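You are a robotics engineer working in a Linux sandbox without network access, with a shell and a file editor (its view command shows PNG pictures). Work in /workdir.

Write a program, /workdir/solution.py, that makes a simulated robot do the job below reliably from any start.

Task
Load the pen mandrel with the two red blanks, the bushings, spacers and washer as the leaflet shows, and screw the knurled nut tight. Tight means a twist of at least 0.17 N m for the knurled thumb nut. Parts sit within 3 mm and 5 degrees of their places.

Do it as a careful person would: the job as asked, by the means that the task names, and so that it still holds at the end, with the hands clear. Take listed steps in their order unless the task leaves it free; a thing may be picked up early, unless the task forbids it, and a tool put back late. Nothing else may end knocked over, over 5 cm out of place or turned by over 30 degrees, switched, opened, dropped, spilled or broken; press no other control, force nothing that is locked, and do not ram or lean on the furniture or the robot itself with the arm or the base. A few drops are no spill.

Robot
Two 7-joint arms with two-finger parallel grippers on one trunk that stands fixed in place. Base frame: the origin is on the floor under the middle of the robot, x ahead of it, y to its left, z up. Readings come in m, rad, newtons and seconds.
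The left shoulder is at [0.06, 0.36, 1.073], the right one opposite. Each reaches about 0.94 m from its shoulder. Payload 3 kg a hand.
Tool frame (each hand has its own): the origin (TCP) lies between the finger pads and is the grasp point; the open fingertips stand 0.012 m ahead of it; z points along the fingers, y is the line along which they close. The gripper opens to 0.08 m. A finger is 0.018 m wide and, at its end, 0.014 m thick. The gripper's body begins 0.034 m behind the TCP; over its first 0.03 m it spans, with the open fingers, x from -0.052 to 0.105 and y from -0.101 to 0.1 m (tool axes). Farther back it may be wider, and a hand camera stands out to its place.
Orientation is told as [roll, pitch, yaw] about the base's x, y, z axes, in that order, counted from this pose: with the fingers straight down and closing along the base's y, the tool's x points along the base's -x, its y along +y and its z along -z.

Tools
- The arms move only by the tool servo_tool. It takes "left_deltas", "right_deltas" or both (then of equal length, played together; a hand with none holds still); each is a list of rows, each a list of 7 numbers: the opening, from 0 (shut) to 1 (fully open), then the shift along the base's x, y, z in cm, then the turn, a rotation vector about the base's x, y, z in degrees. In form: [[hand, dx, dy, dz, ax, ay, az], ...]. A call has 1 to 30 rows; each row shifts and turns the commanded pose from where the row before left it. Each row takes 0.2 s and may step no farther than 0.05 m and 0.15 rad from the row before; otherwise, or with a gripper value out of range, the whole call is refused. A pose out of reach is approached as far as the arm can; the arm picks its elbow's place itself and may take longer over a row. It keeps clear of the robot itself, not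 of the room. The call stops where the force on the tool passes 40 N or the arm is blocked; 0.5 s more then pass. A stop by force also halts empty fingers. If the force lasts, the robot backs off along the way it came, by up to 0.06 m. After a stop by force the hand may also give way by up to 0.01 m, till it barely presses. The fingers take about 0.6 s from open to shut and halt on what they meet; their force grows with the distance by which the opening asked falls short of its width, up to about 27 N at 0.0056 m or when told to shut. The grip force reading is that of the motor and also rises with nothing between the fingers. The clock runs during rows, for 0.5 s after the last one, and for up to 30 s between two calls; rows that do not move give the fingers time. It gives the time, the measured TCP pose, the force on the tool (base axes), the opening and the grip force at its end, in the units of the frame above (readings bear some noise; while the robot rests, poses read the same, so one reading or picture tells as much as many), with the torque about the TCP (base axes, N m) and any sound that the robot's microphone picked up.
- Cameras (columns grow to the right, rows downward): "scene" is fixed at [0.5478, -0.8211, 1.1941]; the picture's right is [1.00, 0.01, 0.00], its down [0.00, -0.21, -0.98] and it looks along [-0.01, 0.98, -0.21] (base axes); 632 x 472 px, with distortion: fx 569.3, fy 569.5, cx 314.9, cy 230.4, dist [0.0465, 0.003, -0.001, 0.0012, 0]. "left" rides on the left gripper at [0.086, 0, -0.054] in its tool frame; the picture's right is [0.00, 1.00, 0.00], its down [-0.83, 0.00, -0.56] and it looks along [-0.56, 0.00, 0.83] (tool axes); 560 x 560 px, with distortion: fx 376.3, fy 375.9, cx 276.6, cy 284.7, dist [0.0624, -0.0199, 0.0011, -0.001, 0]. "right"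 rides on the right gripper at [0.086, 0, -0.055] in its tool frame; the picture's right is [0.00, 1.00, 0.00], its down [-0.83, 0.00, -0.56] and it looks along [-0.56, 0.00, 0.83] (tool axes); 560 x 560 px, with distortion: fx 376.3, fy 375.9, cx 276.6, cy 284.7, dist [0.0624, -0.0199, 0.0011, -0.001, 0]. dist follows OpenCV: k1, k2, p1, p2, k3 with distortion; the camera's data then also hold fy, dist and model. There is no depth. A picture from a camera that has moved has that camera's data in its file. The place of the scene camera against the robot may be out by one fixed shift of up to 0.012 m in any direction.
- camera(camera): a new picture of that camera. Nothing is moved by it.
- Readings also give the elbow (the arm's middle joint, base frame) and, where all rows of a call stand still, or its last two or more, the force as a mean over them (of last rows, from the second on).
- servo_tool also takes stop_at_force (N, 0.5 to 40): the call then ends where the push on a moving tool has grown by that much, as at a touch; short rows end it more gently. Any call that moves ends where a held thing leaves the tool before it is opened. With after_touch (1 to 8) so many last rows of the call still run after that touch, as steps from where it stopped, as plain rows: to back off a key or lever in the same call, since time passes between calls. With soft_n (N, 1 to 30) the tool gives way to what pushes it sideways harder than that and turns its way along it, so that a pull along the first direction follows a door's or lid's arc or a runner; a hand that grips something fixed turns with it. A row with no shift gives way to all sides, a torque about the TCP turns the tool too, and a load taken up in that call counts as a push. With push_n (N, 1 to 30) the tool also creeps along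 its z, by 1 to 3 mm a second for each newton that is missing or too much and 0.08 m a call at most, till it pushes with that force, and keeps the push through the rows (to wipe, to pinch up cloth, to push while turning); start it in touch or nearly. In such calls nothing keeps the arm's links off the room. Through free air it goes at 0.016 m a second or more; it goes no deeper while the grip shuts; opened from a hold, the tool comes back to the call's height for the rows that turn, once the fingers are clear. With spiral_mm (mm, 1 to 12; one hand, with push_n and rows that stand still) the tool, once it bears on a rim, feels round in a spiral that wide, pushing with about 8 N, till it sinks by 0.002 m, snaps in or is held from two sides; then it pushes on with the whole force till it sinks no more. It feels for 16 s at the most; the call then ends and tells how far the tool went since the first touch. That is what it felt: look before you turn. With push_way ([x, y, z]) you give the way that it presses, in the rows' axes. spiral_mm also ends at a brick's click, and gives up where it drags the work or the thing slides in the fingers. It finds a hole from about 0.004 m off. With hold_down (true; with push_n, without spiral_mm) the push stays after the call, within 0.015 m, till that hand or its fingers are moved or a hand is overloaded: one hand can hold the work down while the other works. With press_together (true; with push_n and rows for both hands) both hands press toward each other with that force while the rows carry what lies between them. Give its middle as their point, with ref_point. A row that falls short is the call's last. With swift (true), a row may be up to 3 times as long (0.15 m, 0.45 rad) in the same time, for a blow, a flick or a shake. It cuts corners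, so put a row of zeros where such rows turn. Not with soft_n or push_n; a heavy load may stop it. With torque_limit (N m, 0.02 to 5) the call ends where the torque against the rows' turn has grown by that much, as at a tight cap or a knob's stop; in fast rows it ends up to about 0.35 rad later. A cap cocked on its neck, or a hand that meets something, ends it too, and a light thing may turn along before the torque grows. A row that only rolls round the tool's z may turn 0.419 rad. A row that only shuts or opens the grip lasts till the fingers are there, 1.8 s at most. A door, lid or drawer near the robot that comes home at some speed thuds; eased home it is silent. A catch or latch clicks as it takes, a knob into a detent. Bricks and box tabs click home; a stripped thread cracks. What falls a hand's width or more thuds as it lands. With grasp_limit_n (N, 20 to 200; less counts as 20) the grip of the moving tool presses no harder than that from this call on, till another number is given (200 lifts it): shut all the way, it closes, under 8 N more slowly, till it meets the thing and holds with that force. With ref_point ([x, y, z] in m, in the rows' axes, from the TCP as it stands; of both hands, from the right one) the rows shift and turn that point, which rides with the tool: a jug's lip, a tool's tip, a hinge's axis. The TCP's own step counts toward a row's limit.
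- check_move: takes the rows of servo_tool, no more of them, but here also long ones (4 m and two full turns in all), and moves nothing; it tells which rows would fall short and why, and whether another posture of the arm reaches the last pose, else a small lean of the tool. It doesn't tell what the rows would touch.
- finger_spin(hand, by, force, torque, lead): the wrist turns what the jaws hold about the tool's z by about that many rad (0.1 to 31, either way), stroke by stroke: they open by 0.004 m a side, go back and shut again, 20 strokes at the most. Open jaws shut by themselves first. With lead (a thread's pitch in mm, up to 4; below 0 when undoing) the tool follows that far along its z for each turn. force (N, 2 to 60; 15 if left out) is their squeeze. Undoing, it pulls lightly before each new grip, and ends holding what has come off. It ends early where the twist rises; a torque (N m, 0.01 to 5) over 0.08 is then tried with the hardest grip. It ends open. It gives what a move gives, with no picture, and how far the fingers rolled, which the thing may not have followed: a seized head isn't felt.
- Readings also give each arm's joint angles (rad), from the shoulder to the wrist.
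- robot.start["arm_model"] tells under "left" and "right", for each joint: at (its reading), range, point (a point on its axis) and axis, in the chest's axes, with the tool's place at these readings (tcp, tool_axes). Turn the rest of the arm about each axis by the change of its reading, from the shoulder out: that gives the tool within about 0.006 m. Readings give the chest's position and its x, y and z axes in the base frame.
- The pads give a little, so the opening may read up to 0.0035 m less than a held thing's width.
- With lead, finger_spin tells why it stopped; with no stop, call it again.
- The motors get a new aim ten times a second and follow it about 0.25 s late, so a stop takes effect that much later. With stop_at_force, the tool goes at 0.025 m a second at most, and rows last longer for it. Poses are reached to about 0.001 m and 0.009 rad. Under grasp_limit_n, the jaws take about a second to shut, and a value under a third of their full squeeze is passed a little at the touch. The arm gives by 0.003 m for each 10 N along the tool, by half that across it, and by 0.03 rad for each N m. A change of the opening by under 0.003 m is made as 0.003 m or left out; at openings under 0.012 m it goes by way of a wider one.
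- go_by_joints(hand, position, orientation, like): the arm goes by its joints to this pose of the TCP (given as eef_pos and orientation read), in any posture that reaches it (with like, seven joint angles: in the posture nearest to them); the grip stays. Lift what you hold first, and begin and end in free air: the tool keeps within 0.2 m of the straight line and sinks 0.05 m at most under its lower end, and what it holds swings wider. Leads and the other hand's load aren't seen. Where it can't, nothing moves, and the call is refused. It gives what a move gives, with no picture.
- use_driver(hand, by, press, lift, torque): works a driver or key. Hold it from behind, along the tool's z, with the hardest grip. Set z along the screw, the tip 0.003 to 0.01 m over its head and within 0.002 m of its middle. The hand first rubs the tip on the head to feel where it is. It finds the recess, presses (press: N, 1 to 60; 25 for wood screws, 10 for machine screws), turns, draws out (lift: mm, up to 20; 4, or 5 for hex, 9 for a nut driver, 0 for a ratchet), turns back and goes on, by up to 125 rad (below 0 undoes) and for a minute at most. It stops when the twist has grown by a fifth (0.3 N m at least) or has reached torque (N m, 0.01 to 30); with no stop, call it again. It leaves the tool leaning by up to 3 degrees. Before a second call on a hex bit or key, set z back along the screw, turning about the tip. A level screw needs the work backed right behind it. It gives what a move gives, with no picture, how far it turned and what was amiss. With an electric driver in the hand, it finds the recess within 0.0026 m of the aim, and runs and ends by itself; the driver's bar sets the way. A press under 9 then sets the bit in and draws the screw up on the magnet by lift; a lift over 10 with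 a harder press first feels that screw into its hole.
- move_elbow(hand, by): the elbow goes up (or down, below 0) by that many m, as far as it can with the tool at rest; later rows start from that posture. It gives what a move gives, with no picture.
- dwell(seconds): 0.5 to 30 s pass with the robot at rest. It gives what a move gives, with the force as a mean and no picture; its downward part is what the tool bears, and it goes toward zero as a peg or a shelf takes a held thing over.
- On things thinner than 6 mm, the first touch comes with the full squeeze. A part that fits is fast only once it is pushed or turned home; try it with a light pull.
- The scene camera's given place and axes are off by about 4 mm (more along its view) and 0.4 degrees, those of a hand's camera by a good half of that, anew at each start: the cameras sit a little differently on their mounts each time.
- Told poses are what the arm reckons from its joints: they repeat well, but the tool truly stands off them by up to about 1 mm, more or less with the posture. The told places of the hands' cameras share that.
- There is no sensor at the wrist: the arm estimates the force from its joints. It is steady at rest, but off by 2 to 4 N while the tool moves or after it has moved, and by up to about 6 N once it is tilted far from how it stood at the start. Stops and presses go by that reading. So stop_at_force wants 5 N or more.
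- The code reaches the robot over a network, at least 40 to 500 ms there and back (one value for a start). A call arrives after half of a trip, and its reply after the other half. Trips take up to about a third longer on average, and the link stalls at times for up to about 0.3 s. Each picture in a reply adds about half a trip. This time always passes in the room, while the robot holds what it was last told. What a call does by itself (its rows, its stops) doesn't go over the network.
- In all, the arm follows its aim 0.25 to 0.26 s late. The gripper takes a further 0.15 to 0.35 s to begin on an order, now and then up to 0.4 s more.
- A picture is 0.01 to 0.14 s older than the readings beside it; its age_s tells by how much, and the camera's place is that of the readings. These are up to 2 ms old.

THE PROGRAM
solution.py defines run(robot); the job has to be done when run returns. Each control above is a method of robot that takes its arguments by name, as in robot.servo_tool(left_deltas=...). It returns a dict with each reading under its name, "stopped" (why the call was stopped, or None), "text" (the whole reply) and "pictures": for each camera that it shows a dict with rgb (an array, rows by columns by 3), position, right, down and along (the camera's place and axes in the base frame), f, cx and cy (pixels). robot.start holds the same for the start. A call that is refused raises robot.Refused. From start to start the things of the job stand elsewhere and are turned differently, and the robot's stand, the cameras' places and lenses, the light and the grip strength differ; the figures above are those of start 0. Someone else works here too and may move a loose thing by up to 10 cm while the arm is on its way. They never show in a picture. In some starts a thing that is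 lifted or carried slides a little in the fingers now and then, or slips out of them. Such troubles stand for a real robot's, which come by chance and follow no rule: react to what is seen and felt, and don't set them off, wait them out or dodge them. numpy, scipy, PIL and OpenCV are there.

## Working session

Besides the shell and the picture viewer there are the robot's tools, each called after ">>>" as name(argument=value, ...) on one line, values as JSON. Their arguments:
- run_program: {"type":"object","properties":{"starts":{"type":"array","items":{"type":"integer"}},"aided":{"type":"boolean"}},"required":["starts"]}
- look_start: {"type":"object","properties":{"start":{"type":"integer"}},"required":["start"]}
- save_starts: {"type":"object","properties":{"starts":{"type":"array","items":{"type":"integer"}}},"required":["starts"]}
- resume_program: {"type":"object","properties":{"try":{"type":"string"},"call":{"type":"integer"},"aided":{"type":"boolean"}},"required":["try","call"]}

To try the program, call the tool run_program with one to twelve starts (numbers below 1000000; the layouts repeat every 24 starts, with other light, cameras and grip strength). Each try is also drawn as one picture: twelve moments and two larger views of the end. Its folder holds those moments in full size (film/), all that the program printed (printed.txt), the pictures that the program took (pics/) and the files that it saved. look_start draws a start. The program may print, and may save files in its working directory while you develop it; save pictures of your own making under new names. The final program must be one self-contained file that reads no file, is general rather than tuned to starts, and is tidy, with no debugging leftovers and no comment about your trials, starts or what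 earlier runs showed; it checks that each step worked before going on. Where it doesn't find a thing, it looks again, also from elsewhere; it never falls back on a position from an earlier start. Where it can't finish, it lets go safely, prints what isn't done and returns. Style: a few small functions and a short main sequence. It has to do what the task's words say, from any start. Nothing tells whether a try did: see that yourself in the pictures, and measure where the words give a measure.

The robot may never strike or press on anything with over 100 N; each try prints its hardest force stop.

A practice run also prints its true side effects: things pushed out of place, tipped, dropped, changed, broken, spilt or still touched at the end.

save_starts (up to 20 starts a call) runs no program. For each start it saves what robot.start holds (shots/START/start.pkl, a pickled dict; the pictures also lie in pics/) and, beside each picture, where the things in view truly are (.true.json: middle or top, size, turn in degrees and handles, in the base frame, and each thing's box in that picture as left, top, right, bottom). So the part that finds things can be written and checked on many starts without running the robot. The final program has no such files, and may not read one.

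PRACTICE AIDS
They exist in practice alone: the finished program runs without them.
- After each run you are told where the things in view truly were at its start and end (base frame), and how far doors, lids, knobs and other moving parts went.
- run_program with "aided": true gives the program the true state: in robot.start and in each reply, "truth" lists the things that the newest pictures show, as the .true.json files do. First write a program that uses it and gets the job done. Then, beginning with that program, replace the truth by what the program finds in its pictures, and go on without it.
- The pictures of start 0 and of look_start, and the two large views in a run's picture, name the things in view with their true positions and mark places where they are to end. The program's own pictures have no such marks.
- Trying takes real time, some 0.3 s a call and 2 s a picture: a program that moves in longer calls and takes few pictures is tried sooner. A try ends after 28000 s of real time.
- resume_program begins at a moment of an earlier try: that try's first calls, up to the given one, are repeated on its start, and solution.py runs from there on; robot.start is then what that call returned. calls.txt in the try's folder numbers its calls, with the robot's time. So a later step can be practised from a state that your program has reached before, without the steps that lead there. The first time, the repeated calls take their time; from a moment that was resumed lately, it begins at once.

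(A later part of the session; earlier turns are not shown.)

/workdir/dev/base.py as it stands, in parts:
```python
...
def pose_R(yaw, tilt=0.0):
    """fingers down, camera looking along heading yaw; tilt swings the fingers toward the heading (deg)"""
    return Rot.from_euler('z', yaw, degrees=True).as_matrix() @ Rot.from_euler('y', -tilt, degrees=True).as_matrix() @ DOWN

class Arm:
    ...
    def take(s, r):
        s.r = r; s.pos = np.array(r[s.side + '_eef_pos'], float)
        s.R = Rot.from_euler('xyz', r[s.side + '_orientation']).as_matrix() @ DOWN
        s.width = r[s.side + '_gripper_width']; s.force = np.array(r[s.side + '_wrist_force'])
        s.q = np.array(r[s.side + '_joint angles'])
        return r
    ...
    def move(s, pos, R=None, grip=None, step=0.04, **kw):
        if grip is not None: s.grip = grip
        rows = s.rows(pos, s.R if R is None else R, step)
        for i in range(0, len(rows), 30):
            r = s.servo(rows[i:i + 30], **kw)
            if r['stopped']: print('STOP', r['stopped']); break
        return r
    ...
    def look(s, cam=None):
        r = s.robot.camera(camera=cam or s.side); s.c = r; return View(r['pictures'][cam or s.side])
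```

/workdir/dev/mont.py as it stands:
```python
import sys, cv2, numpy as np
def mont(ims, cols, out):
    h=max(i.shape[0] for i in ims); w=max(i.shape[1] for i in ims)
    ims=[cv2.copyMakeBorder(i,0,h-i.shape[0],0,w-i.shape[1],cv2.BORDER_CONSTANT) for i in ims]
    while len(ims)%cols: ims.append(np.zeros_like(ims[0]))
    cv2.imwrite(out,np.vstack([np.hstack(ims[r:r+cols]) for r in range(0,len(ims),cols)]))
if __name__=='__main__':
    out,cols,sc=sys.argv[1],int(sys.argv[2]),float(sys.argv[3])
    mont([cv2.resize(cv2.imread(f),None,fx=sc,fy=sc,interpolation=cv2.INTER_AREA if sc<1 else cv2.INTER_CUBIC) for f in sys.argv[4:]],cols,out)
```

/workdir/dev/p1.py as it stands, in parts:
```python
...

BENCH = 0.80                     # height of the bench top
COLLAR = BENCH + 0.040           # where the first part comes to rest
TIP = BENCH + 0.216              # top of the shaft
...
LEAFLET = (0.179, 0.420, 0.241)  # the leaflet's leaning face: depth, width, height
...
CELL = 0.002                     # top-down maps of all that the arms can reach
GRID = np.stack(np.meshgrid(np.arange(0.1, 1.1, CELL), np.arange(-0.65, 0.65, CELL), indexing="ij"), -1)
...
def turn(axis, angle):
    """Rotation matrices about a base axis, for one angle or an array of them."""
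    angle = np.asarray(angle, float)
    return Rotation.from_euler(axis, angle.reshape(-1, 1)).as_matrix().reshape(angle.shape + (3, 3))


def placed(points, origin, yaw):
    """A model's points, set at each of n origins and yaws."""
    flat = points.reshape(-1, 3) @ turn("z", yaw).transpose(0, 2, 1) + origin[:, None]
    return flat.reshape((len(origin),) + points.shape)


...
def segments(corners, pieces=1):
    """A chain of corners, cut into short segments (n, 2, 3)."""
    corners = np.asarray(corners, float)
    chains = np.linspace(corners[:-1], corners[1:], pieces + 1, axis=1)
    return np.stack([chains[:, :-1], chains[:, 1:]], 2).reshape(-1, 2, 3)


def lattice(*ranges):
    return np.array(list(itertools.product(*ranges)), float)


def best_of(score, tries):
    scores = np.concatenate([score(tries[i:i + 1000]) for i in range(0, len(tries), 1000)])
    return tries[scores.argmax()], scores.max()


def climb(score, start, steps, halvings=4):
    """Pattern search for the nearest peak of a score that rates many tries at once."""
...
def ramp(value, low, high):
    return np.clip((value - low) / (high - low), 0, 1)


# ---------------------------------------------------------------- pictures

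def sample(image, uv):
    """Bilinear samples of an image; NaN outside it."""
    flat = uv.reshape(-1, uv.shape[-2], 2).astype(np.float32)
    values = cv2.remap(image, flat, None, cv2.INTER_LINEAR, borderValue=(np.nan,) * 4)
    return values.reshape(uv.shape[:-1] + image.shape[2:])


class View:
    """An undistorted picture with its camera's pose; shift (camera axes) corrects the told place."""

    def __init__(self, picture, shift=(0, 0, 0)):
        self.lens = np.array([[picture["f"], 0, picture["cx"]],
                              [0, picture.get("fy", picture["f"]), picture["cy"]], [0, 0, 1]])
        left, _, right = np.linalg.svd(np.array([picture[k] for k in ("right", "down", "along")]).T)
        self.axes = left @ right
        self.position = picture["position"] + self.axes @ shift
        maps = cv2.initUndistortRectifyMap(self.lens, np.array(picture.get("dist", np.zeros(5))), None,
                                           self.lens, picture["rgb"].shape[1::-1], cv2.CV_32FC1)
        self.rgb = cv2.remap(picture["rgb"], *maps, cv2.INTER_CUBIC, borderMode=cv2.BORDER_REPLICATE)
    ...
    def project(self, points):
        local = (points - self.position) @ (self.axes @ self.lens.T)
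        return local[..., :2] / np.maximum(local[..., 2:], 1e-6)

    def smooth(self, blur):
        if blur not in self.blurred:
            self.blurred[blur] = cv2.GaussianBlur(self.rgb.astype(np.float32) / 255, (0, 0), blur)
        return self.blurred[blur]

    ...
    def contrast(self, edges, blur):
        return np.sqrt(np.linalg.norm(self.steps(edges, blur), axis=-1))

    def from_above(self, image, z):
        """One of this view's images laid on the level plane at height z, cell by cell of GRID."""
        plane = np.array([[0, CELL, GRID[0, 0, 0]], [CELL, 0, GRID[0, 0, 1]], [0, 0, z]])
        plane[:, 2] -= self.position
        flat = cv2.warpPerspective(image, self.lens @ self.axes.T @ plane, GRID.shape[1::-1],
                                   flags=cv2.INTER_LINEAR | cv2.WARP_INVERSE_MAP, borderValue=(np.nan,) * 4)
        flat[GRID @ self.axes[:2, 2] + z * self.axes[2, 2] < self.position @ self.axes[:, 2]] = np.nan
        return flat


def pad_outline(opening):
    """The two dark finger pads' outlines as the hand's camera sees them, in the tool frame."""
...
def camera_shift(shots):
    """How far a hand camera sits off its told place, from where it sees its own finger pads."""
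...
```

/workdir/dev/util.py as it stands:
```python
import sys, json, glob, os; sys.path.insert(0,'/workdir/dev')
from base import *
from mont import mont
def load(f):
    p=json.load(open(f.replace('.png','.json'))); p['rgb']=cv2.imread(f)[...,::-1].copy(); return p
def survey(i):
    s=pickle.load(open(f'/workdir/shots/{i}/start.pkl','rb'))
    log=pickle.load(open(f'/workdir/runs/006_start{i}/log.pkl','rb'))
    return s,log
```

View /workdir/tmp/m.png

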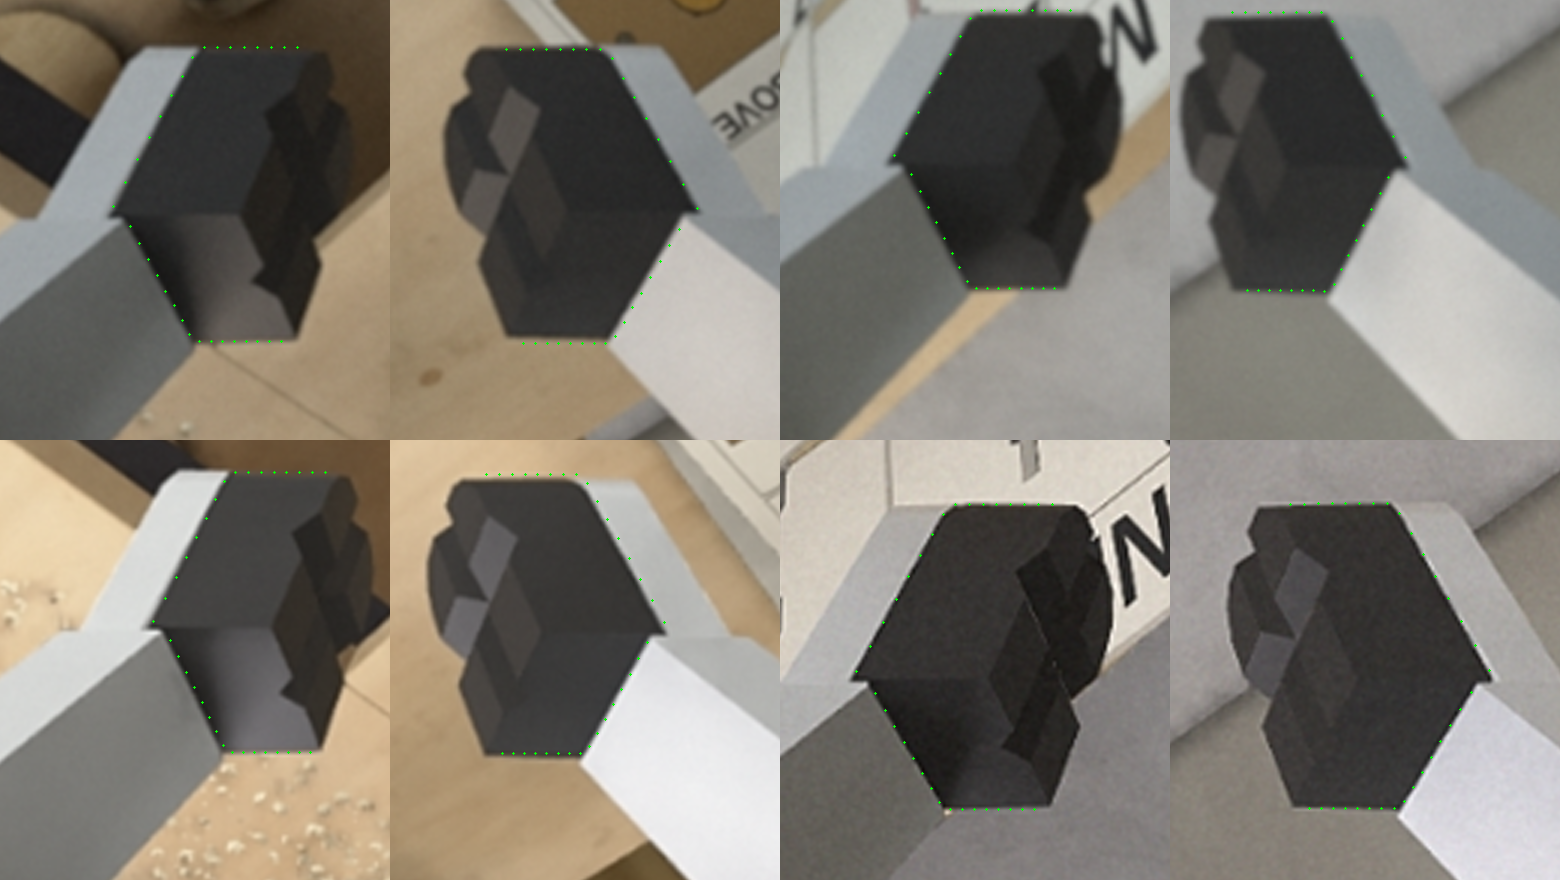

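```bash
cd /workdir; cat > dev/p2.py <<'EOF'


# ---------------------------------------------------------------- the fixed things

def mean_seen(maps, doubt=0.0):
    """Mean over the views that see each cell; doubt counts as that many views that show nothing."""
    total = count = 0
    for one in maps:
        total, count = total + np.nan_to_num(one), count + np.isfinite(one)
    return (total / np.maximum(count + doubt, 1e-6)).astype(np.float32)


def ring(radius, z, count=24):
    angle = np.linspace(0, 2 * np.pi, count + 1)
    return np.stack([radius * np.cos(angle), radius * np.sin(angle), np.full(count + 1, z)], -1)


def rectangle(depth, width, z):
    return np.array([(1, 1, 2), (-1, 1, 2), (-1, -1, 2), (1, -1, 2), (1, 1, 2)]) * (depth, width, z) / 2


def outline_score(views, edges, blur):
    """Rates tries (x, y, z, yaw) of a rigid outline by the contrast along it."""
    def score(tries):
        world = placed(edges, tries[:, :3], tries[:, 3])
        return sum(view.contrast(world, blur).mean(-1) for view in views) / len(views)
    return score


def find_shaft(views):
    """Where a thin dark upright line stands in all views, or None."""
    def lines(view):
        light = np.log(view.smooth(1).mean(-1) + 0.02)
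        thin = view.without_fingers(ramp(cv2.morphologyEx(light, cv2.MORPH_BLACKHAT, np.ones((17, 17))), 0.04, 0.2))
        levels = [view.from_above(thin, z) for z in np.linspace(COLLAR + 0.02, TIP - 0.005, 14)]
        return np.nansum(levels, 0), np.isfinite(levels).sum(0)
    total, count = np.sum([lines(view) for view in views], 0)
    wood = mean_seen(view.from_above(view.without_fingers(view.woody), COLLAR - 0.012) for view in views)
    score = total / (count + 10) * cv2.blur(wood, (30, 30))
    return GRID.reshape(-1, 2)[score.argmax()] if score.max() > 0.4 else None


def find_leaflet(views, shaft):
    """The middle of the leaflet's lower edge and the heading along which it leans back."""
    depth, width, height = LEAFLET
    edges = segments([(0, width / 2, 0), (depth, width / 2, height), (depth, -width / 2, height),
                      (0, -width / 2, 0), (0, width / 2, 0)], 12)
    face = np.array([(depth * s, y, height * s) for s in (0.02, 0.1, 0.3, 0.6) for y in np.linspace(-0.2, 0.2, 9)])
    beside = np.array([(-0.01, y, 0) for y in np.linspace(-0.2, 0.2, 18)]
                      + [(x, y, 0) for x in (0.0, 0.01, 0.02) for y in (-0.22, 0.22)])

    def paper_on_wood(tries):
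        def wood(points):
            world = placed(points, tries[:, :3], tries[:, 3])
            return mean_seen(sample(v.without_fingers(2 * v.woody - 1), v.project(world)) for v in views).mean(-1)
        return wood(beside) - wood(face)

    ahead, aside, yaw = lattice(np.arange(0.03, 0.2, 0.01), np.arange(-0.3, 0.3, 0.015), np.radians(range(-120, 121, 4))).T
    tries = np.stack([shaft[0] + ahead * np.cos(yaw) - aside * np.sin(yaw),
                      shaft[1] + ahead * np.sin(yaw) + aside * np.cos(yaw), np.full_like(yaw, BENCH), yaw], -1)
    pose, _ = best_of(paper_on_wood, tries)
    pose, fit = climb(paper_on_wood, pose, (0.005, 0.005, 0, 0.03), 1)
    for blur in (6, 2):
        pose, _ = climb(outline_score(views, edges, blur), pose, (0.002, 0.002, 0, 0.01), 2)
    return pose if fit > 1.0 else None


def find_bench(views, shaft):
    """Each cell's distance inside the edge of the wooden top that the mandrel stands on."""
    wood = mean_seen(view.from_above(view.without_fingers(view.woody), BENCH) for view in views) > 0.6
    wood = cv2.morphologyEx(wood.astype(np.uint8), cv2.MORPH_OPEN, np.ones((5, 5)))
    _, labels = cv2.connectedComponents(wood)
    near = labels[(np.linalg.norm(GRID - shaft, axis=-1) < 0.08) & (labels > 0)]
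    top = (labels == np.bincount(near).argmax()) & (np.linalg.norm(GRID - shaft, axis=-1) < 0.55)
    hull = cv2.convexHull(cv2.findNonZero(top.astype(np.uint8)))
    return cv2.distanceTransform(cv2.fillConvexPoly(np.zeros_like(wood), hull, 1), cv2.DIST_L2, 5) * CELL
EOF
python3 - <<'EOF'
s=open('dev/p1.py').read()
s=s.replace('''    def from_above(self''','''    @cached_property
    def woody(self):
        """How much each pixel has the warm hue of wood, from 0 to 1."""
        red, _, blue = np.log(self.smooth(2) + 0.02).transpose(2, 0, 1)
        return ramp(red - blue, 0.2, 0.3)

    def without_fingers(self, image):
        """The image with NaN where the fully open fingers show."""
        image = image.astype(np.float32)
        rows, columns = image.shape[:2]
        image[int(0.66 * rows):, :int(0.29 * columns)] = image[int(0.66 * rows):, int(0.70 * columns):] = np.nan
        image[:4] = np.nan
        return image

    def from_above(self''')
open('dev/p1.py','w').write(s)
EOF
cat dev/p1.py dev/p2.py > dev/sol.py
python3 - <<'EOF'
import sys,time,pickle; sys.path.insert(0,'dev')
import util as U
src=open('dev/sol.py').read().replace("    return GRID.reshape(-1, 2)[score.argmax()]","    p=GRID.reshape(-1, 2)[score.argmax()]; print('shaft',round(score.max(),2),round(score[np.linalg.norm(GRID-p,axis=-1)>.02].max(),2),end=' ')\n    return p").replace("    return pose if fit","    print('leaf',round(fit,2),end=' ')\n    return pose if fit")
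exec(src)
ims=[];R={}
for i in range(12):
    s,log=U.survey(i); t=time.time(); sh={}
    for side in ('right','left'):
        sh[side]=camera_shift([(View(l[4]),pad_outline(l[3])@l[2].T+l[1]) for l in log if l[0]==side])[0]
    views=[View(l[4],sh[l[0]]) for l in log]+[View(s['pictures'][k],sh[k]) for k in sh]
    p=find_shaft(views); t1=time.time(); lf=find_leaflet(views,p); t2=time.time(); b=find_bench(views,p)
    tr=[x for l in log for x in l[6] if 'leaf' in x['name']]
    rel=(np.r_[p,0]-lf[:3])@turn('z',lf[3])
    warm=[np.percentile(np.log(v.smooth(2)[...,0]+.02)-np.log(v.smooth(2)[...,2]+.02),[20,90]).round(2) for v in (views[1],views[5])]
    print(i,p.round(3),np.degrees(lf[3]).round(1),rel[:2].round(3),((tr[0]['centre']-lf[:3])@turn('z',lf[3])).round(3)[:2] if tr else None,tr[0]['yaw']+90 if tr else None,round(t1-t,1),round(t2-t1,1),*warm)
    im=(mean_seen(v.from_above(v.without_fingers(v.smooth(1)),BENCH) for v in views)*255).astype(np.uint8)[...,::-1].copy()
    im[(b>0)&(b<.004)]=(0,255,0); ims.append(cv2.resize(im[::-1,::-1],None,fx=.7,fy=.7,interpolation=cv2.INTER_AREA)); R[i]=(sh,p,lf)
U.mont(ims,4,'tmp/m.png'); pickle.dump(R,open('tmp/fixed.pkl','wb'))
EOF
```

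```text
shaft 0.78 0.46 leaf 1.76 0 [0.6   0.036] 47.7 [-0.077  0.091] [0.11  0.001] 47.0 1.2 1.0 [-0.01  0.37] [0.02 0.35]
shaft 0.8 0.52 leaf 1.81 1 [0.532 0.108] 39.6 [-0.092  0.122] [0.106 0.003] 40.0 1.0 1.0 [0.05 0.43] [0.1  0.41]
shaft 0.77 0.57 leaf 1.84 2 [0.602 0.036] 48.6 [-0.072  0.071] [0.11  0.001] 48.0 1.0 1.0 [0.02 0.41] [0.06 0.39]
shaft 0.82 0.52 leaf 1.82 3 [0.75 0.1 ] 5.7 [-0.067  0.133] [0.101 0.001] 3.0 1.1 1.0 [0.07 0.43] [0.09 0.46]
shaft 0.81 0.52 leaf 1.82 4 [0.67  0.036] 45.9 [-0.066  0.106] [0.11  0.002] 45.0 1.0 0.9 [0.07 0.46] [0.02 0.39]
shaft 0.77 0.43 leaf 1.75 5 [0.566 0.072] 49.9 [-0.075  0.112] [ 0.107 -0.001] 49.0 1.0 0.9 [-0.04  0.37] [0.07 0.41]
shaft 0.76 0.33 leaf 0.92 Traceback (most recent call last):
  File "<stdin>", line 13, in <module>
TypeError: 'NoneType' object is not subscriptable
```

View /workdir/tmp/m.png

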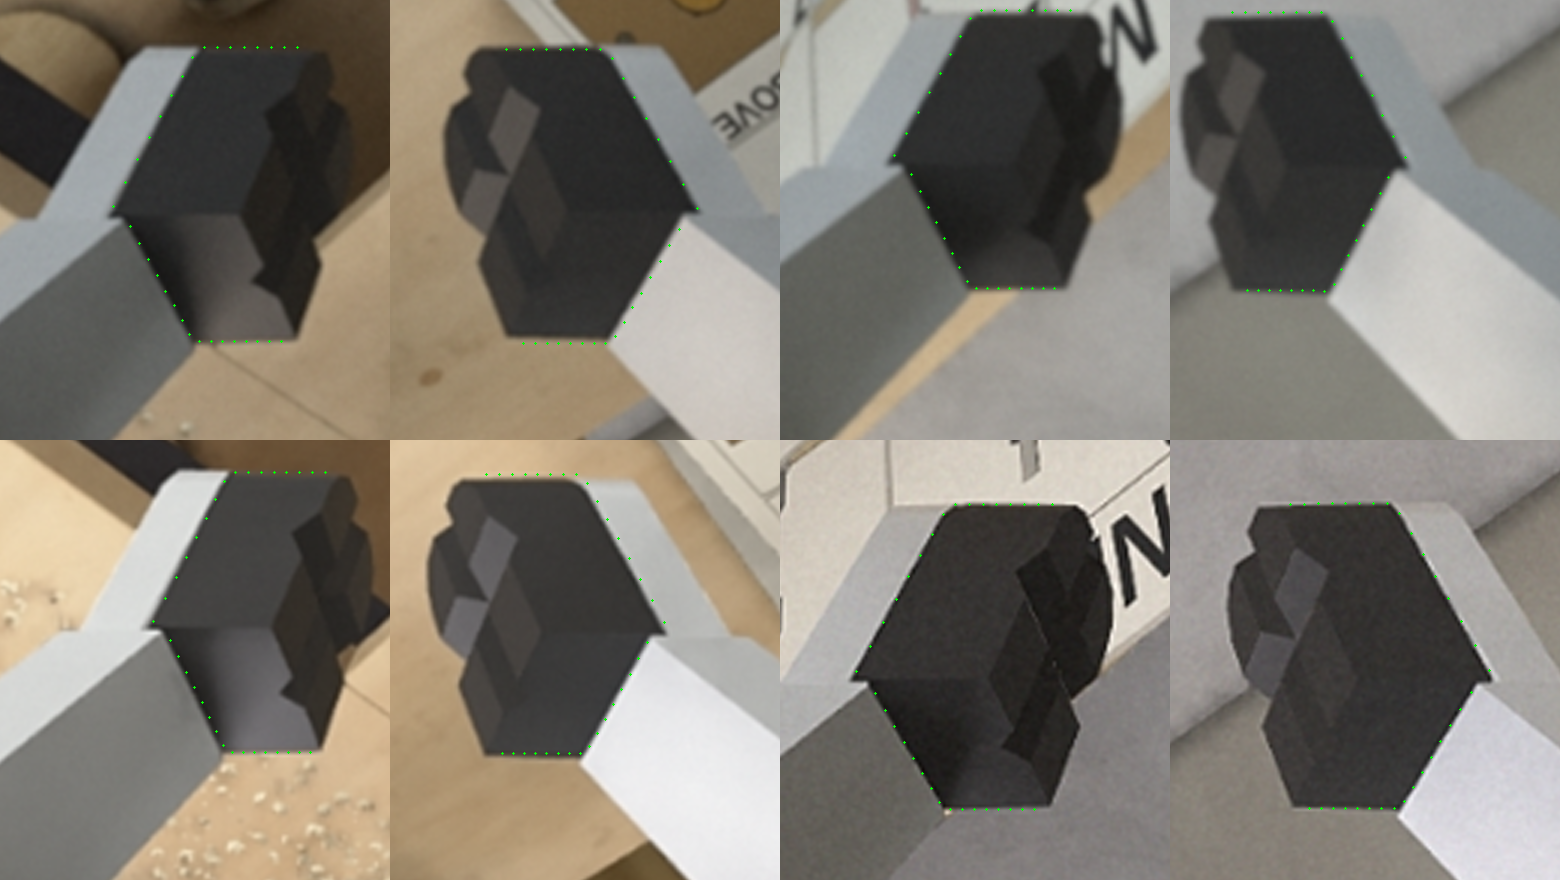

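```bash
cd /workdir; python3 - <<'EOF'
import sys,time,pickle; sys.path.insert(0,'dev')
import util as U
exec(open('dev/sol.py').read())
np.set_printoptions(linewidth=200,suppress=True)
for i in range(12):
    s,log=U.survey(i)
    tr=[x for l in log for x in l[6] if 'leaf' in x['name']][0]
    Rz=turn('z',np.radians(tr['yaw']+90)); o=np.r_[tr['centre'][:2],.8]-Rz@[.1115,0,0]
    wood=lattice(np.linspace(-.14,-.02,8),np.linspace(-.3,.35,40),[0])@Rz.T+o
    paper=np.array([(.179*a,y,.241*a) for a in np.linspace(.05,.9,12) for y in np.linspace(-.2,.2,20)])@Rz.T+o
    for side in ('right','left'):
        out=[]
        for l in log:
            if l[0]!=side: continue
            v=View(l[4]); L=v.without_fingers(np.log(v.smooth(2)+.02))
            import warnings; warnings.simplefilter('ignore')
            w=np.nanmedian(sample(L,v.project(wood)),0); p=np.nanmedian(sample(L,v.project(paper)),0)
            out.append([w[0]-w[2],w[0]-w[1],np.exp(w[1]),p[0]-p[2]-(w[0]-w[2])])
        out=np.array(out); print(i,side[0],*out.T.round(2))
EOF
```

```text
0 r [0.33 0.34 0.33 0.33] [0.12 0.12 0.12 0.13] [0.65 0.69 0.65 0.63] [-0.24 -0.26 -0.23   nan]
0 l [0.32 0.31 0.32 0.31] [0.11 0.1  0.11 0.1 ] [0.67 0.65 0.6  0.59] [-0.28 -0.27 -0.27 -0.26]
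1 r [0.37 0.39 0.39 0.38] [0.14 0.15 0.14 0.14] [0.75 0.7  0.76 0.75] [-0.15 -0.25 -0.25   nan]
1 l [0.45 0.37 0.39 0.38] [0.18 0.15 0.16 0.16] [0.65 0.7  0.63 0.6 ] [-0.34 -0.25 -0.27 -0.27]
2 r [0.35 0.37 0.37 0.36] [0.16 0.16 0.16 0.16] [0.66 0.56 0.57 0.65] [-0.24 -0.28 -0.25   nan]
2 l [0.36 0.34 0.36 0.34] [0.13 0.11 0.12 0.11] [0.59 0.64 0.58 0.61] [-0.28 -0.26 -0.27 -0.25]
3 r [0.41 0.4  0.4  0.38] [0.15 0.14 0.14 0.14] [0.62 0.67 0.68 0.67] [-0.27 -0.28 -0.26 -0.22]
3 l [0.44 0.44 0.44 0.43] [0.16 0.16 0.17 0.16] [0.55 0.53 0.54 0.61] [-0.29 -0.3  -0.29   nan]
4 r [0.41 0.43 0.41 0.4 ] [0.16 0.16 0.15 0.16] [0.78 0.65 0.78 0.81] [-0.24 -0.29 -0.25   nan]
4 l [0.36 0.35 0.36 0.35] [0.12 0.12 0.12 0.11] [0.62 0.68 0.62 0.68] [-0.29 -0.28 -0.27 -0.29]
5 r [0.29 0.32 0.32 0.32] [0.08 0.1  0.1  0.09] [0.64 0.58 0.66 0.62] [-0.19 -0.28 -0.27   nan]
5 l [0.44 0.37 0.38 0.35] [0.17 0.13 0.13 0.13] [0.59 0.65 0.62 0.64] [-0.34 -0.27 -0.28 -0.26]
6 r [0.2  0.22 0.21 0.2 ] [0.05 0.05 0.06 0.05] [0.68 0.61 0.66 0.66] [-0.25 -0.28 -0.25 -0.22]
6 l [0.34 0.34 0.37 0.34] [0.13 0.13 0.13 0.13] [0.47 0.52 0.43 0.48] [-0.27 -0.27 -0.29   nan]
7 r [0.34 0.36 0.36 0.36] [0.14 0.14 0.14 0.14] [0.55 0.51 0.59 0.53] [-0.22 -0.28 -0.29   nan]
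7 l [0.49 0.34 0.38 0.37] [0.19 0.15 0.16 0.16] [0.47 0.63 0.56 0.6 ] [-0.41 -0.27 -0.29 -0.29]
8 r [0.36 0.37 0.37 0.37] [0.14 0.14 0.15 0.14] [0.75 0.68 0.67 0.64] [-0.25 -0.27 -0.27   nan]
8 l [0.43 0.42 0.43 0.42] [0.17 0.17 0.17 0.17] [0.5  0.53 0.48 0.53] [-0.29 -0.28 -0.29 -0.29]
9 r [0.22 0.22 0.22 0.22] [0.05 0.05 0.04 0.05] [0.63 0.66 0.62 0.69] [-0.19 -0.25 -0.25   nan]
9 l [0.29 0.27 0.29 0.28] [0.09 0.08 0.09 0.08] [0.51 0.57 0.6  0.5 ] [-0.29 -0.27 -0.28 -0.27]
10 r [0.33 0.33 0.34 0.33] [0.1 0.1 0.1 0.1] [0.67 0.68 0.61 0.69] [-0.26 -0.27 -0.29 -0.25]
10 l [0.31 0.34 0.35 0.33] [0.11 0.12 0.13 0.12] [0.86 0.8  0.72 0.81] [-0.22 -0.26 -0.27 -0.23]
11 r [0.35 0.36 0.35 0.34] [0.1 0.1 0.1 0.1] [0.61 0.49 0.58 0.57] [-0.25 -0.29 -0.27   nan]
11 l [0.45 0.45 0.45 0.45] [0.15 0.16 0.16 0.15] [0.6  0.66 0.58 0.6 ] [-0.29 -0.29 -0.28 -0.29]
```

```bash
cd /workdir; python3 - <<'EOF'
s=open('dev/p1.py').read()
s=s.replace('''    """An undistorted picture with its camera's pose; shift (camera axes) corrects the told place."""

    def __init__(self, picture, shift=(0, 0, 0)):''','''    """An undistorted picture with its camera's pose.

    shift (camera axes) corrects the camera's told place; tint is the bench's log colour in this camera.
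    """

    def __init__(self, picture, shift=(0, 0, 0), tint=(0, 0, 0)):
        self.tint = np.float32(tint)''')
s=s.replace('''        red, _, blue = np.log(self.smooth(2) + 0.02).transpose(2, 0, 1)
        return ramp(red - blue, 0.2, 0.3)
''','''        red, _, blue = self.against_wood(2)
        return ramp(red - blue, -0.19, -0.09)
''')
s=s.replace('''    @cached_property
    def woody''','''    def against_wood(self, blur):
        """Log red, green and blue, balanced so that the bench would be grey."""
        return (np.log(self.smooth(blur) + 0.02) - self.tint).transpose(2, 0, 1)

    @cached_property
    def woody''')
s+='''

def wood_tint(views):
    """The log colour of the bench: the warmer of the two kinds of light surface in these views."""
    colours = np.concatenate([view.against_wood(2)[:, ::6, ::6].reshape(3, -1).T for view in views])
    colours = colours[colours[:, 0] > np.percentile(colours[:, 0], 40)]
    warmth = colours[:, 0] - colours[:, 2]
    wood = colours[warmth > np.percentile(warmth, [10, 92]) @ (0.35, 0.65)]
    return np.median(wood - wood.mean(1, keepdims=True), 0)
'''
open('dev/p1.py','w').write(s)
s=open('dev/p2.py').read()
a=s.index('def find_leaflet'); b=s.index('def find_bench')
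s=s[:a]+'''def find_leaflet(views, shaft):
    """The middle of the leaflet's lower edge and the heading along which it leans back, or None."""
    depth, width, height = LEAFLET
    woods = [view.without_fingers(2 * view.woody - 1) for view in views]

    def paper_on_wood(margin):
        slope, along = np.array([depth, 0, height]) / np.hypot(depth, height), np.linspace(-0.2, 0.2, 16)
        face = [slope * up + (0, y, 0) for up in (margin, 0.1) for y in along]
        face += [slope * up + (0, y * (width / 2 - margin), 0) for up in (0.01, 0.02, 0.04, 0.06) for y in (-1, 1)]
        beside = [(-margin, y, 0) for y in along]
        beside += [slope * up + (0, y * (width / 2 + margin), 0) for up in (0, 0.01, 0.02, 0.04) for y in (-1, 1)]

        def wood(points, tries):
            world = placed(np.array(points), tries[:, :3], tries[:, 3])
            return mean_seen(sample(image, view.project(world)) for view, image in zip(views, woods)).mean(-1)
        return lambda tries: wood(beside, tries) - wood(face, tries)

    tries = lattice(np.arange(0.03, 0.2, 0.01), np.arange(-0.3, 0.3, 0.015), [BENCH], np.radians(range(-120, 121, 3)))
    tries[:, :3] = np.einsum("nij,nj->ni", turn("z", tries[:, 3]), tries[:, :3]) + (*shaft, 0)
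    pose, fit = best_of(paper_on_wood(0.012), tries)
    for margin in (0.006, 0.002):
        pose, _ = climb(paper_on_wood(margin), pose, (margin, margin, 0, 5 * margin), 1)
    return pose if fit > 1.2 else None


'''+s[b:]
open('dev/p2.py','w').write(s)
EOF
cat dev/p1.py dev/p2.py > dev/sol.py
python3 - <<'EOF'
import sys,time,pickle; sys.path.insert(0,'dev')
import util as U
src=open('dev/sol.py').read().replace("    return GRID.reshape(-1, 2)[score.argmax()]","    p=GRID.reshape(-1, 2)[score.argmax()]; print('shaft',round(score.max(),2),round(score[np.linalg.norm(GRID-p,axis=-1)>.02].max(),2),end=' ')\n    return p").replace("    return pose if fit","    print('leaf',round(fit,2),end=' ')\n    return pose if fit")
exec(src)
ims=[];R={}
for i in range(12):
    s,log=U.survey(i); t=time.time(); sh={}
    for side in ('right','left'):
        shots=[(View(l[4]),pad_outline(l[3])@l[2].T+l[1]) for l in log if l[0]==side]
        sh[side]=(camera_shift(shots)[0],wood_tint([v for v,_ in shots]))
    views=[View(l[4],*sh[l[0]]) for l in log]+[View(s['pictures'][k],*sh[k]) for k in sh]
    p=find_shaft(views); t1=time.time(); lf=find_leaflet(views,p); t2=time.time(); b=find_bench(views,p)
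    tr=[x for l in log for x in l[6] if 'leaf' in x['name']]
    rel=(np.r_[p,0]-lf[:3])@turn('z',lf[3])
    print(i,p.round(3),np.degrees(lf[3]).round(1),rel[:2].round(3),((tr[0]['centre']-lf[:3])@turn('z',lf[3])).round(3)[:2] if tr else None,tr[0]['yaw']+90 if tr else None,round(t1-t,1),round(t2-t1,1),[round(float(x[1][0]-x[1][2]),2) for x in sh.values()])
    im=(mean_seen(v.from_above(v.without_fingers(v.smooth(1)),BENCH) for v in views)*255).astype(np.uint8)[...,::-1].copy()
    im[(b>0)&(b<.004)]=(0,255,0); ims.append(cv2.resize(im[::-1,::-1],None,fx=.6,fy=.6,interpolation=cv2.INTER_AREA)); R[i]=(sh,p,lf)
U.mont(ims,4,'tmp/m.png'); pickle.dump(R,open('tmp/fixed.pkl','wb'))
EOF
```

```text
shaft 0.79 0.48 leaf 1.87 0 [0.6   0.036] 47.1 [-0.076  0.088] [ 0.113 -0.001] 47.0 1.3 1.2 [0.34, 0.32]
shaft 0.8 0.53 leaf 1.84 1 [0.532 0.108] 40.1 [-0.087  0.119] [ 0.11  -0.001] 40.0 1.1 1.2 [0.38, 0.38]
shaft 0.77 0.6 leaf 1.93 2 [0.602 0.036] 48.0 [-0.071  0.072] [0.112 0.003] 48.0 1.1 1.1 [0.36, 0.36]
shaft 0.81 0.51 leaf 1.86 3 [0.75 0.1 ] 3.3 [-0.062  0.126] [0.111 0.001] 3.0 1.1 1.1 [0.41, 0.44]
shaft 0.81 0.52 leaf 1.89 4 [0.67  0.036] 45.0 [-0.064  0.104] [0.113 0.002] 45.0 1.0 1.1 [0.42, 0.36]
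shaft 0.77 0.49 leaf 1.87 5 [0.566 0.072] 48.9 [-0.073  0.116] [0.112 0.006] 49.0 1.1 1.1 [0.31, 0.37]
shaft 0.79 0.54 leaf 1.89 6 [0.636 0.002] 44.0 [-0.074  0.151] [ 0.111 -0.   ] 44.0 1.1 1.1 [0.22, 0.35]
shaft 0.81 0.53 leaf 1.86 7 [0.53  0.108] 46.7 [-0.052  0.137] [0.111 0.002] 47.0 1.1 1.1 [0.35, 0.37]
shaft 0.79 0.53 leaf 1.81 8 [0.636 0.072] 40.9 [-0.07   0.099] [0.113 0.001] 42.0 1.0 1.1 [0.37, 0.42]
shaft 0.8 0.46 leaf 1.82 9 [0.532 0.034] 45.9 [-0.086  0.101] [ 0.112 -0.001] 46.0 1.0 1.1 [0.23, 0.28]
shaft 0.81 0.55 leaf 1.91 10 [ 0.564 -0.07 ] 43.7 [-0.078  0.077] [ 0.112 -0.   ] 44.0 1.0 1.1 [0.32, 0.35]
shaft 0.8 0.5 leaf 1.9 11 [0.706 0.068] 40.4 [-0.062  0.066] [0.112 0.001] 40.0 1.1 1.1 [0.35, 0.45]
```

View /workdir/tmp/m.png

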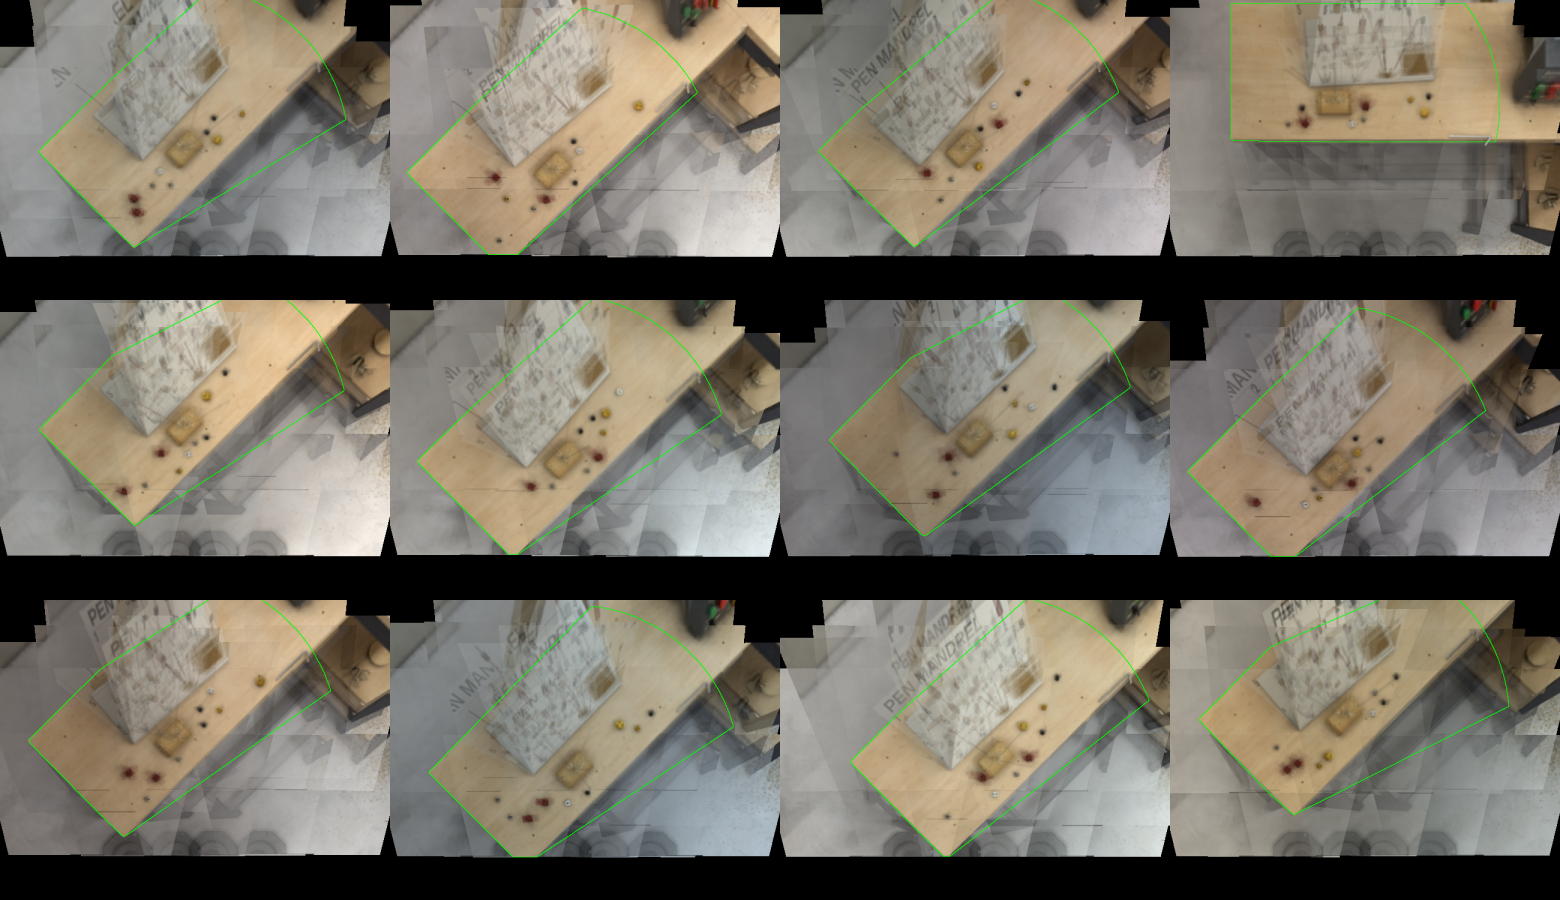

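```bash
cd /workdir; python3 - <<'EOF'
s=open('dev/p1.py').read()
s=s.replace('''    def without_fingers''','''    @cached_property
    def materials(self):
        """How much each pixel looks like each of MATERIALS, from 0 to 1."""
        r, g, b = self.against_wood(1)
        plain = (np.abs(r - b) < 0.12).astype(np.float32)
        light = g - (cv2.blur(g * plain, (71, 71)) - 0.0005) / (cv2.blur(plain, (71, 71)) + 0.001)
        red = ramp(r - g - np.maximum(g - b, 0), 0.15, 0.45)
        brass = ramp(g - b, 0.25, 0.5)
        black = ramp(light, -0.65, -0.95) * ramp(r - b, 0.1, -0.05)
        grey = np.maximum(ramp(r - b, -0.08, -0.24), black)
        return np.stack([red, brass, grey, black, grey * ramp(light, -0.25, 0.0)], -1)

    def without_fingers''')
s=s.replace('''
BENCH = 0.80''','''MATERIALS = ["red", "brass", "grey", "black", "white"]

BENCH = 0.80''').replace("image[:4] = np.nan","image[:12] = np.nan")
open('dev/p1.py','w').write(s)
s=open('dev/p2.py').read()
a=s.index('def find_bench')
s=s[:a]+'''def find_bench(views, shaft, yaw):
    """Each cell's distance inside the wooden top: the rectangle round the shaft that holds most wood."""
    wood = mean_seen(view.from_above(view.without_fingers(2 * view.woody - 1.2), BENCH) for view in views)
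    bins = np.arange(0, 0.5, CELL)

    def edge(outward, band):
        gain = np.cumsum(np.histogram(outward[band], bins, weights=wood[band])[0])
        return bins[gain.argmax()] - outward, gain.max()

    def edges(angle):
        ahead, aside = np.moveaxis((GRID - shaft) @ turn("z", angle)[:2, :2], -1, 0)
        front = edge(-ahead, np.hypot(ahead, aside) < 0.3)
        return [front] + [edge(way * aside, np.abs(ahead + 0.02) < 0.05) for way in (-1, 1)]

    best = max((edges(yaw + off) for off in np.radians(range(-12, 13))), key=lambda sides: sides[0][1])
    return np.min([inside for inside, _ in best], 0)
'''
open('dev/p2.py','w').write(s)
EOF
cat dev/p1.py dev/p2.py > dev/sol.py
python3 - <<'EOF'
import sys,time,pickle,json; sys.path.insert(0,'dev')
import util as U
exec(open('dev/sol.py').read())
np.set_printoptions(linewidth=200,suppress=True)
from collections import defaultdict
R=pickle.load(open('tmp/fixed.pkl','rb')); F=defaultdict(list); ims=[]
def disc(r): 
    k=np.arange(-10,11)*CELL; return (np.hypot(*np.meshgrid(k,k))<=r).astype(np.float32)
for i in range(12):
    s,log=U.survey(i); sh,p,lf=R[i]
    views=[View(l[4],*sh[l[0]]) for l in log]
    b=find_bench(views,p,lf[3])
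    def M(z): return np.stack([mean_seen(v.from_above(v.without_fingers(v.materials[...,k]),BENCH+z) for v in views) for k in range(5)],-1)
    m=M(.010); hi=M(.05)[...,0]
    A=np.stack([cv2.filter2D(m[...,k],-1,disc(.0121))*4 for k in range(5)]+[cv2.filter2D(m[...,2],-1,disc(.0061))*4,cv2.filter2D(hi,-1,disc(.0101))*4],-1)
    T=json.load(open(f'shots/{i}/pics/000_scene.true.json'))['things']
    loc=(GRID-lf[:2])@turn('z',lf[3])[:2,:2]
    free=(b>.012)&((loc[...,0]<-.012)|(np.abs(loc[...,1])>.222+.5*loc[...,0]))&(loc[...,0]<.2)
    for t in T:
        if 'leaf' in t['name']: continue
        d=np.linalg.norm(GRID-t['centre'][:2],axis=-1); F[t['name']].append(A.reshape(-1,7)[d.argmin()]); free&=d>(.05 if 'blank' in t['name'] else .03)
    d=np.linalg.norm(GRID-p,axis=-1)
    F['block'].append(A[free&(d<.07)].max(0)); F['none'].append(A[free&(d>.07)].max(0))
    im=(m[...,[2,1,0]]*255).astype(np.uint8).copy(); im[(b>0)&(b<.003)]=255
    if i%2==0: ims.append(im[::-1,::-1][60:460,40:600])
for k,v in F.items(): print(k.ljust(20),np.min(v,0).round(),np.max(v,0).round())
U.mont(ims,3,'tmp/m.png')
EOF
```

```text
black spacer         [ -0.  -0. 134. 124.  -0.  78.  -0.] [ 16.   0. 197. 193.   0. 110.   0.]
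steel bushing        [-0. -0. 85. 12.  5. 63. -0.] [  0.   0. 124.  30.  61.  91.  45.]
long drilled blank   [396.  -0.  -0.  -0.  -0.  -0. 295.] [431.   1.   0.   0.   0.   0. 322.]
brass bushing        [ -0. 193.  -0.  -0.  -0.  -0.  -0.] [  0. 227.   0.   0.   0.   0.   0.]
short drilled blank  [385.  -0.  -0.  -0.  -0.  -0. 160.] [423.   1.   0.   0.   0.   0. 242.]
thick white washer   [ -0.  -0. 273.   1. 235. 108.  -0.] [  0.   0. 307.   8. 269. 116.   0.]
knurled thumb nut    [ -0. 378.  -0.  -0.  -0.  -0.  -0.] [  0. 445.   1.   0.   0.   0.   0.]
block                [ 0.  2. 75.  0. 64. 24.  0.] [ 26.  33. 117.   3. 105.  37.  13.]
none                 [  0.   0. 100.   0.  37.  18.   0.] [ 28.  15. 290. 111. 290.  79.  25.]
```

View /workdir/tmp/m.png

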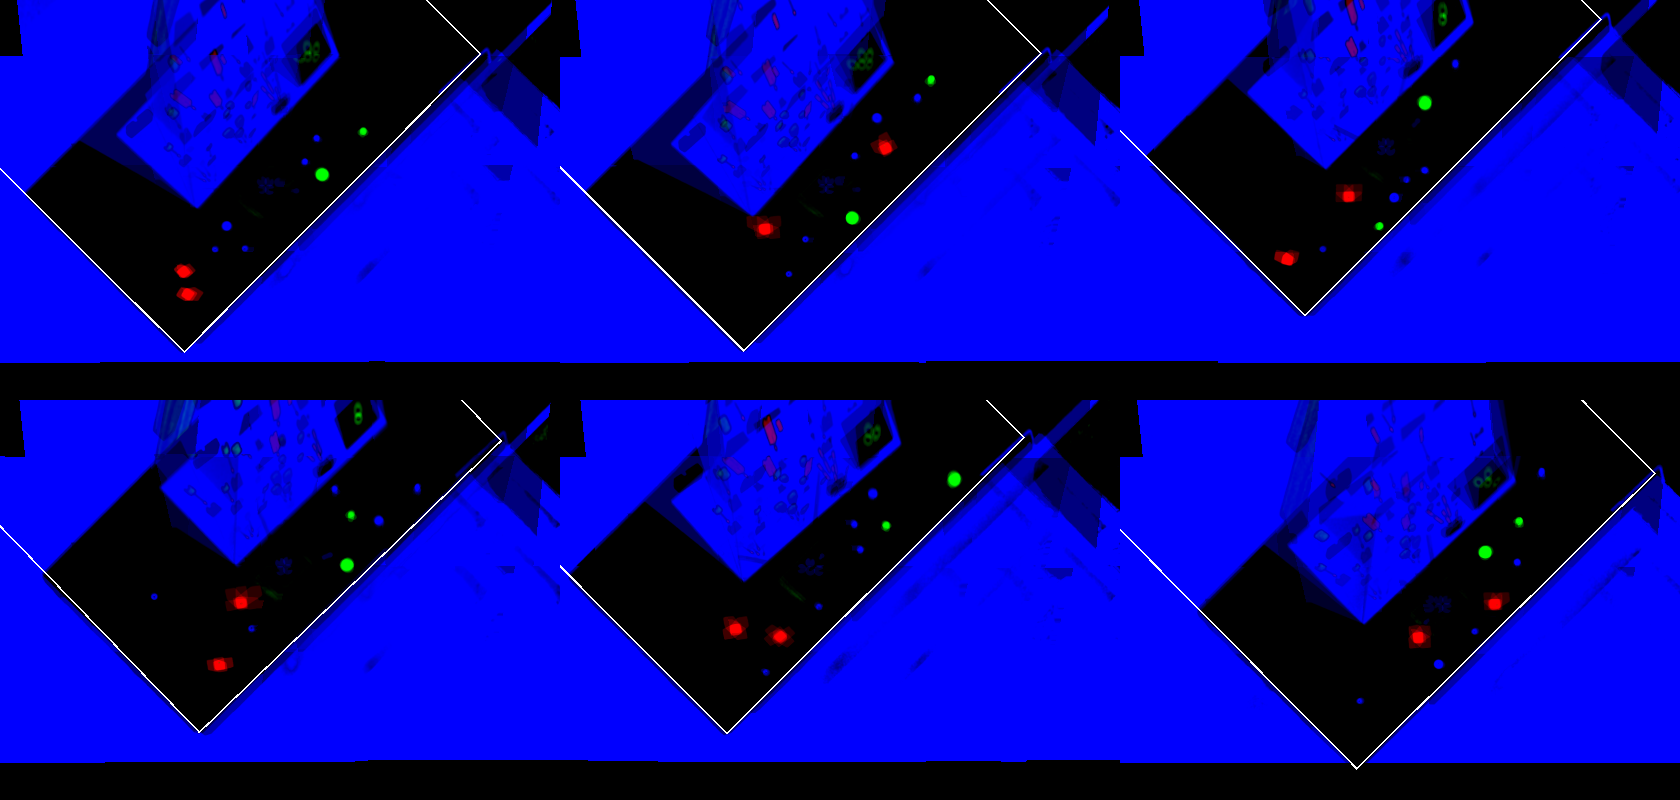

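```bash
cd /workdir
cat dev/base.py > solution.py; cat >> solution.py <<'EOF'

def run(robot):
    L, R = Arm(robot, 'left'), Arm(robot, 'right')
    log = []
    def snap(a, cam):
        a.take(robot.dwell(seconds=0.5))
        a.look(cam); log.append((a.side, a.pos.copy(), a.R.copy(), a.width, a.c['pictures'][cam], np.array(a.r[a.side + '_elbow'])))
    R.move([0.45, -0.45, 1.2], pose_R(0)); L.move([0.4, 0.45, 1.2], pose_R(0))
    R.move([0.62, -0.04, 1.05], pose_R(0)); snap(R, 'scene')
    L.move([0.5, 0.33, 1.08], pose_R(-80, 56)); snap(R, 'left')
    R.move([0.62, -0.04, 1.05], pose_R(100), grip=0.3); snap(R, 'scene'); snap(R, 'left')
    R.move([0.4, -0.45, 1.15], pose_R(0), grip=1)
    L.move([0.62, 0.04, 1.05], pose_R(0)); snap(L, 'scene')
    R.move([0.5, -0.33, 1.08], pose_R(80, 56)); snap(L, 'right')
    pickle.dump(log, open('log.pkl', 'wb'))
EOF
```

```text
(no output)
```

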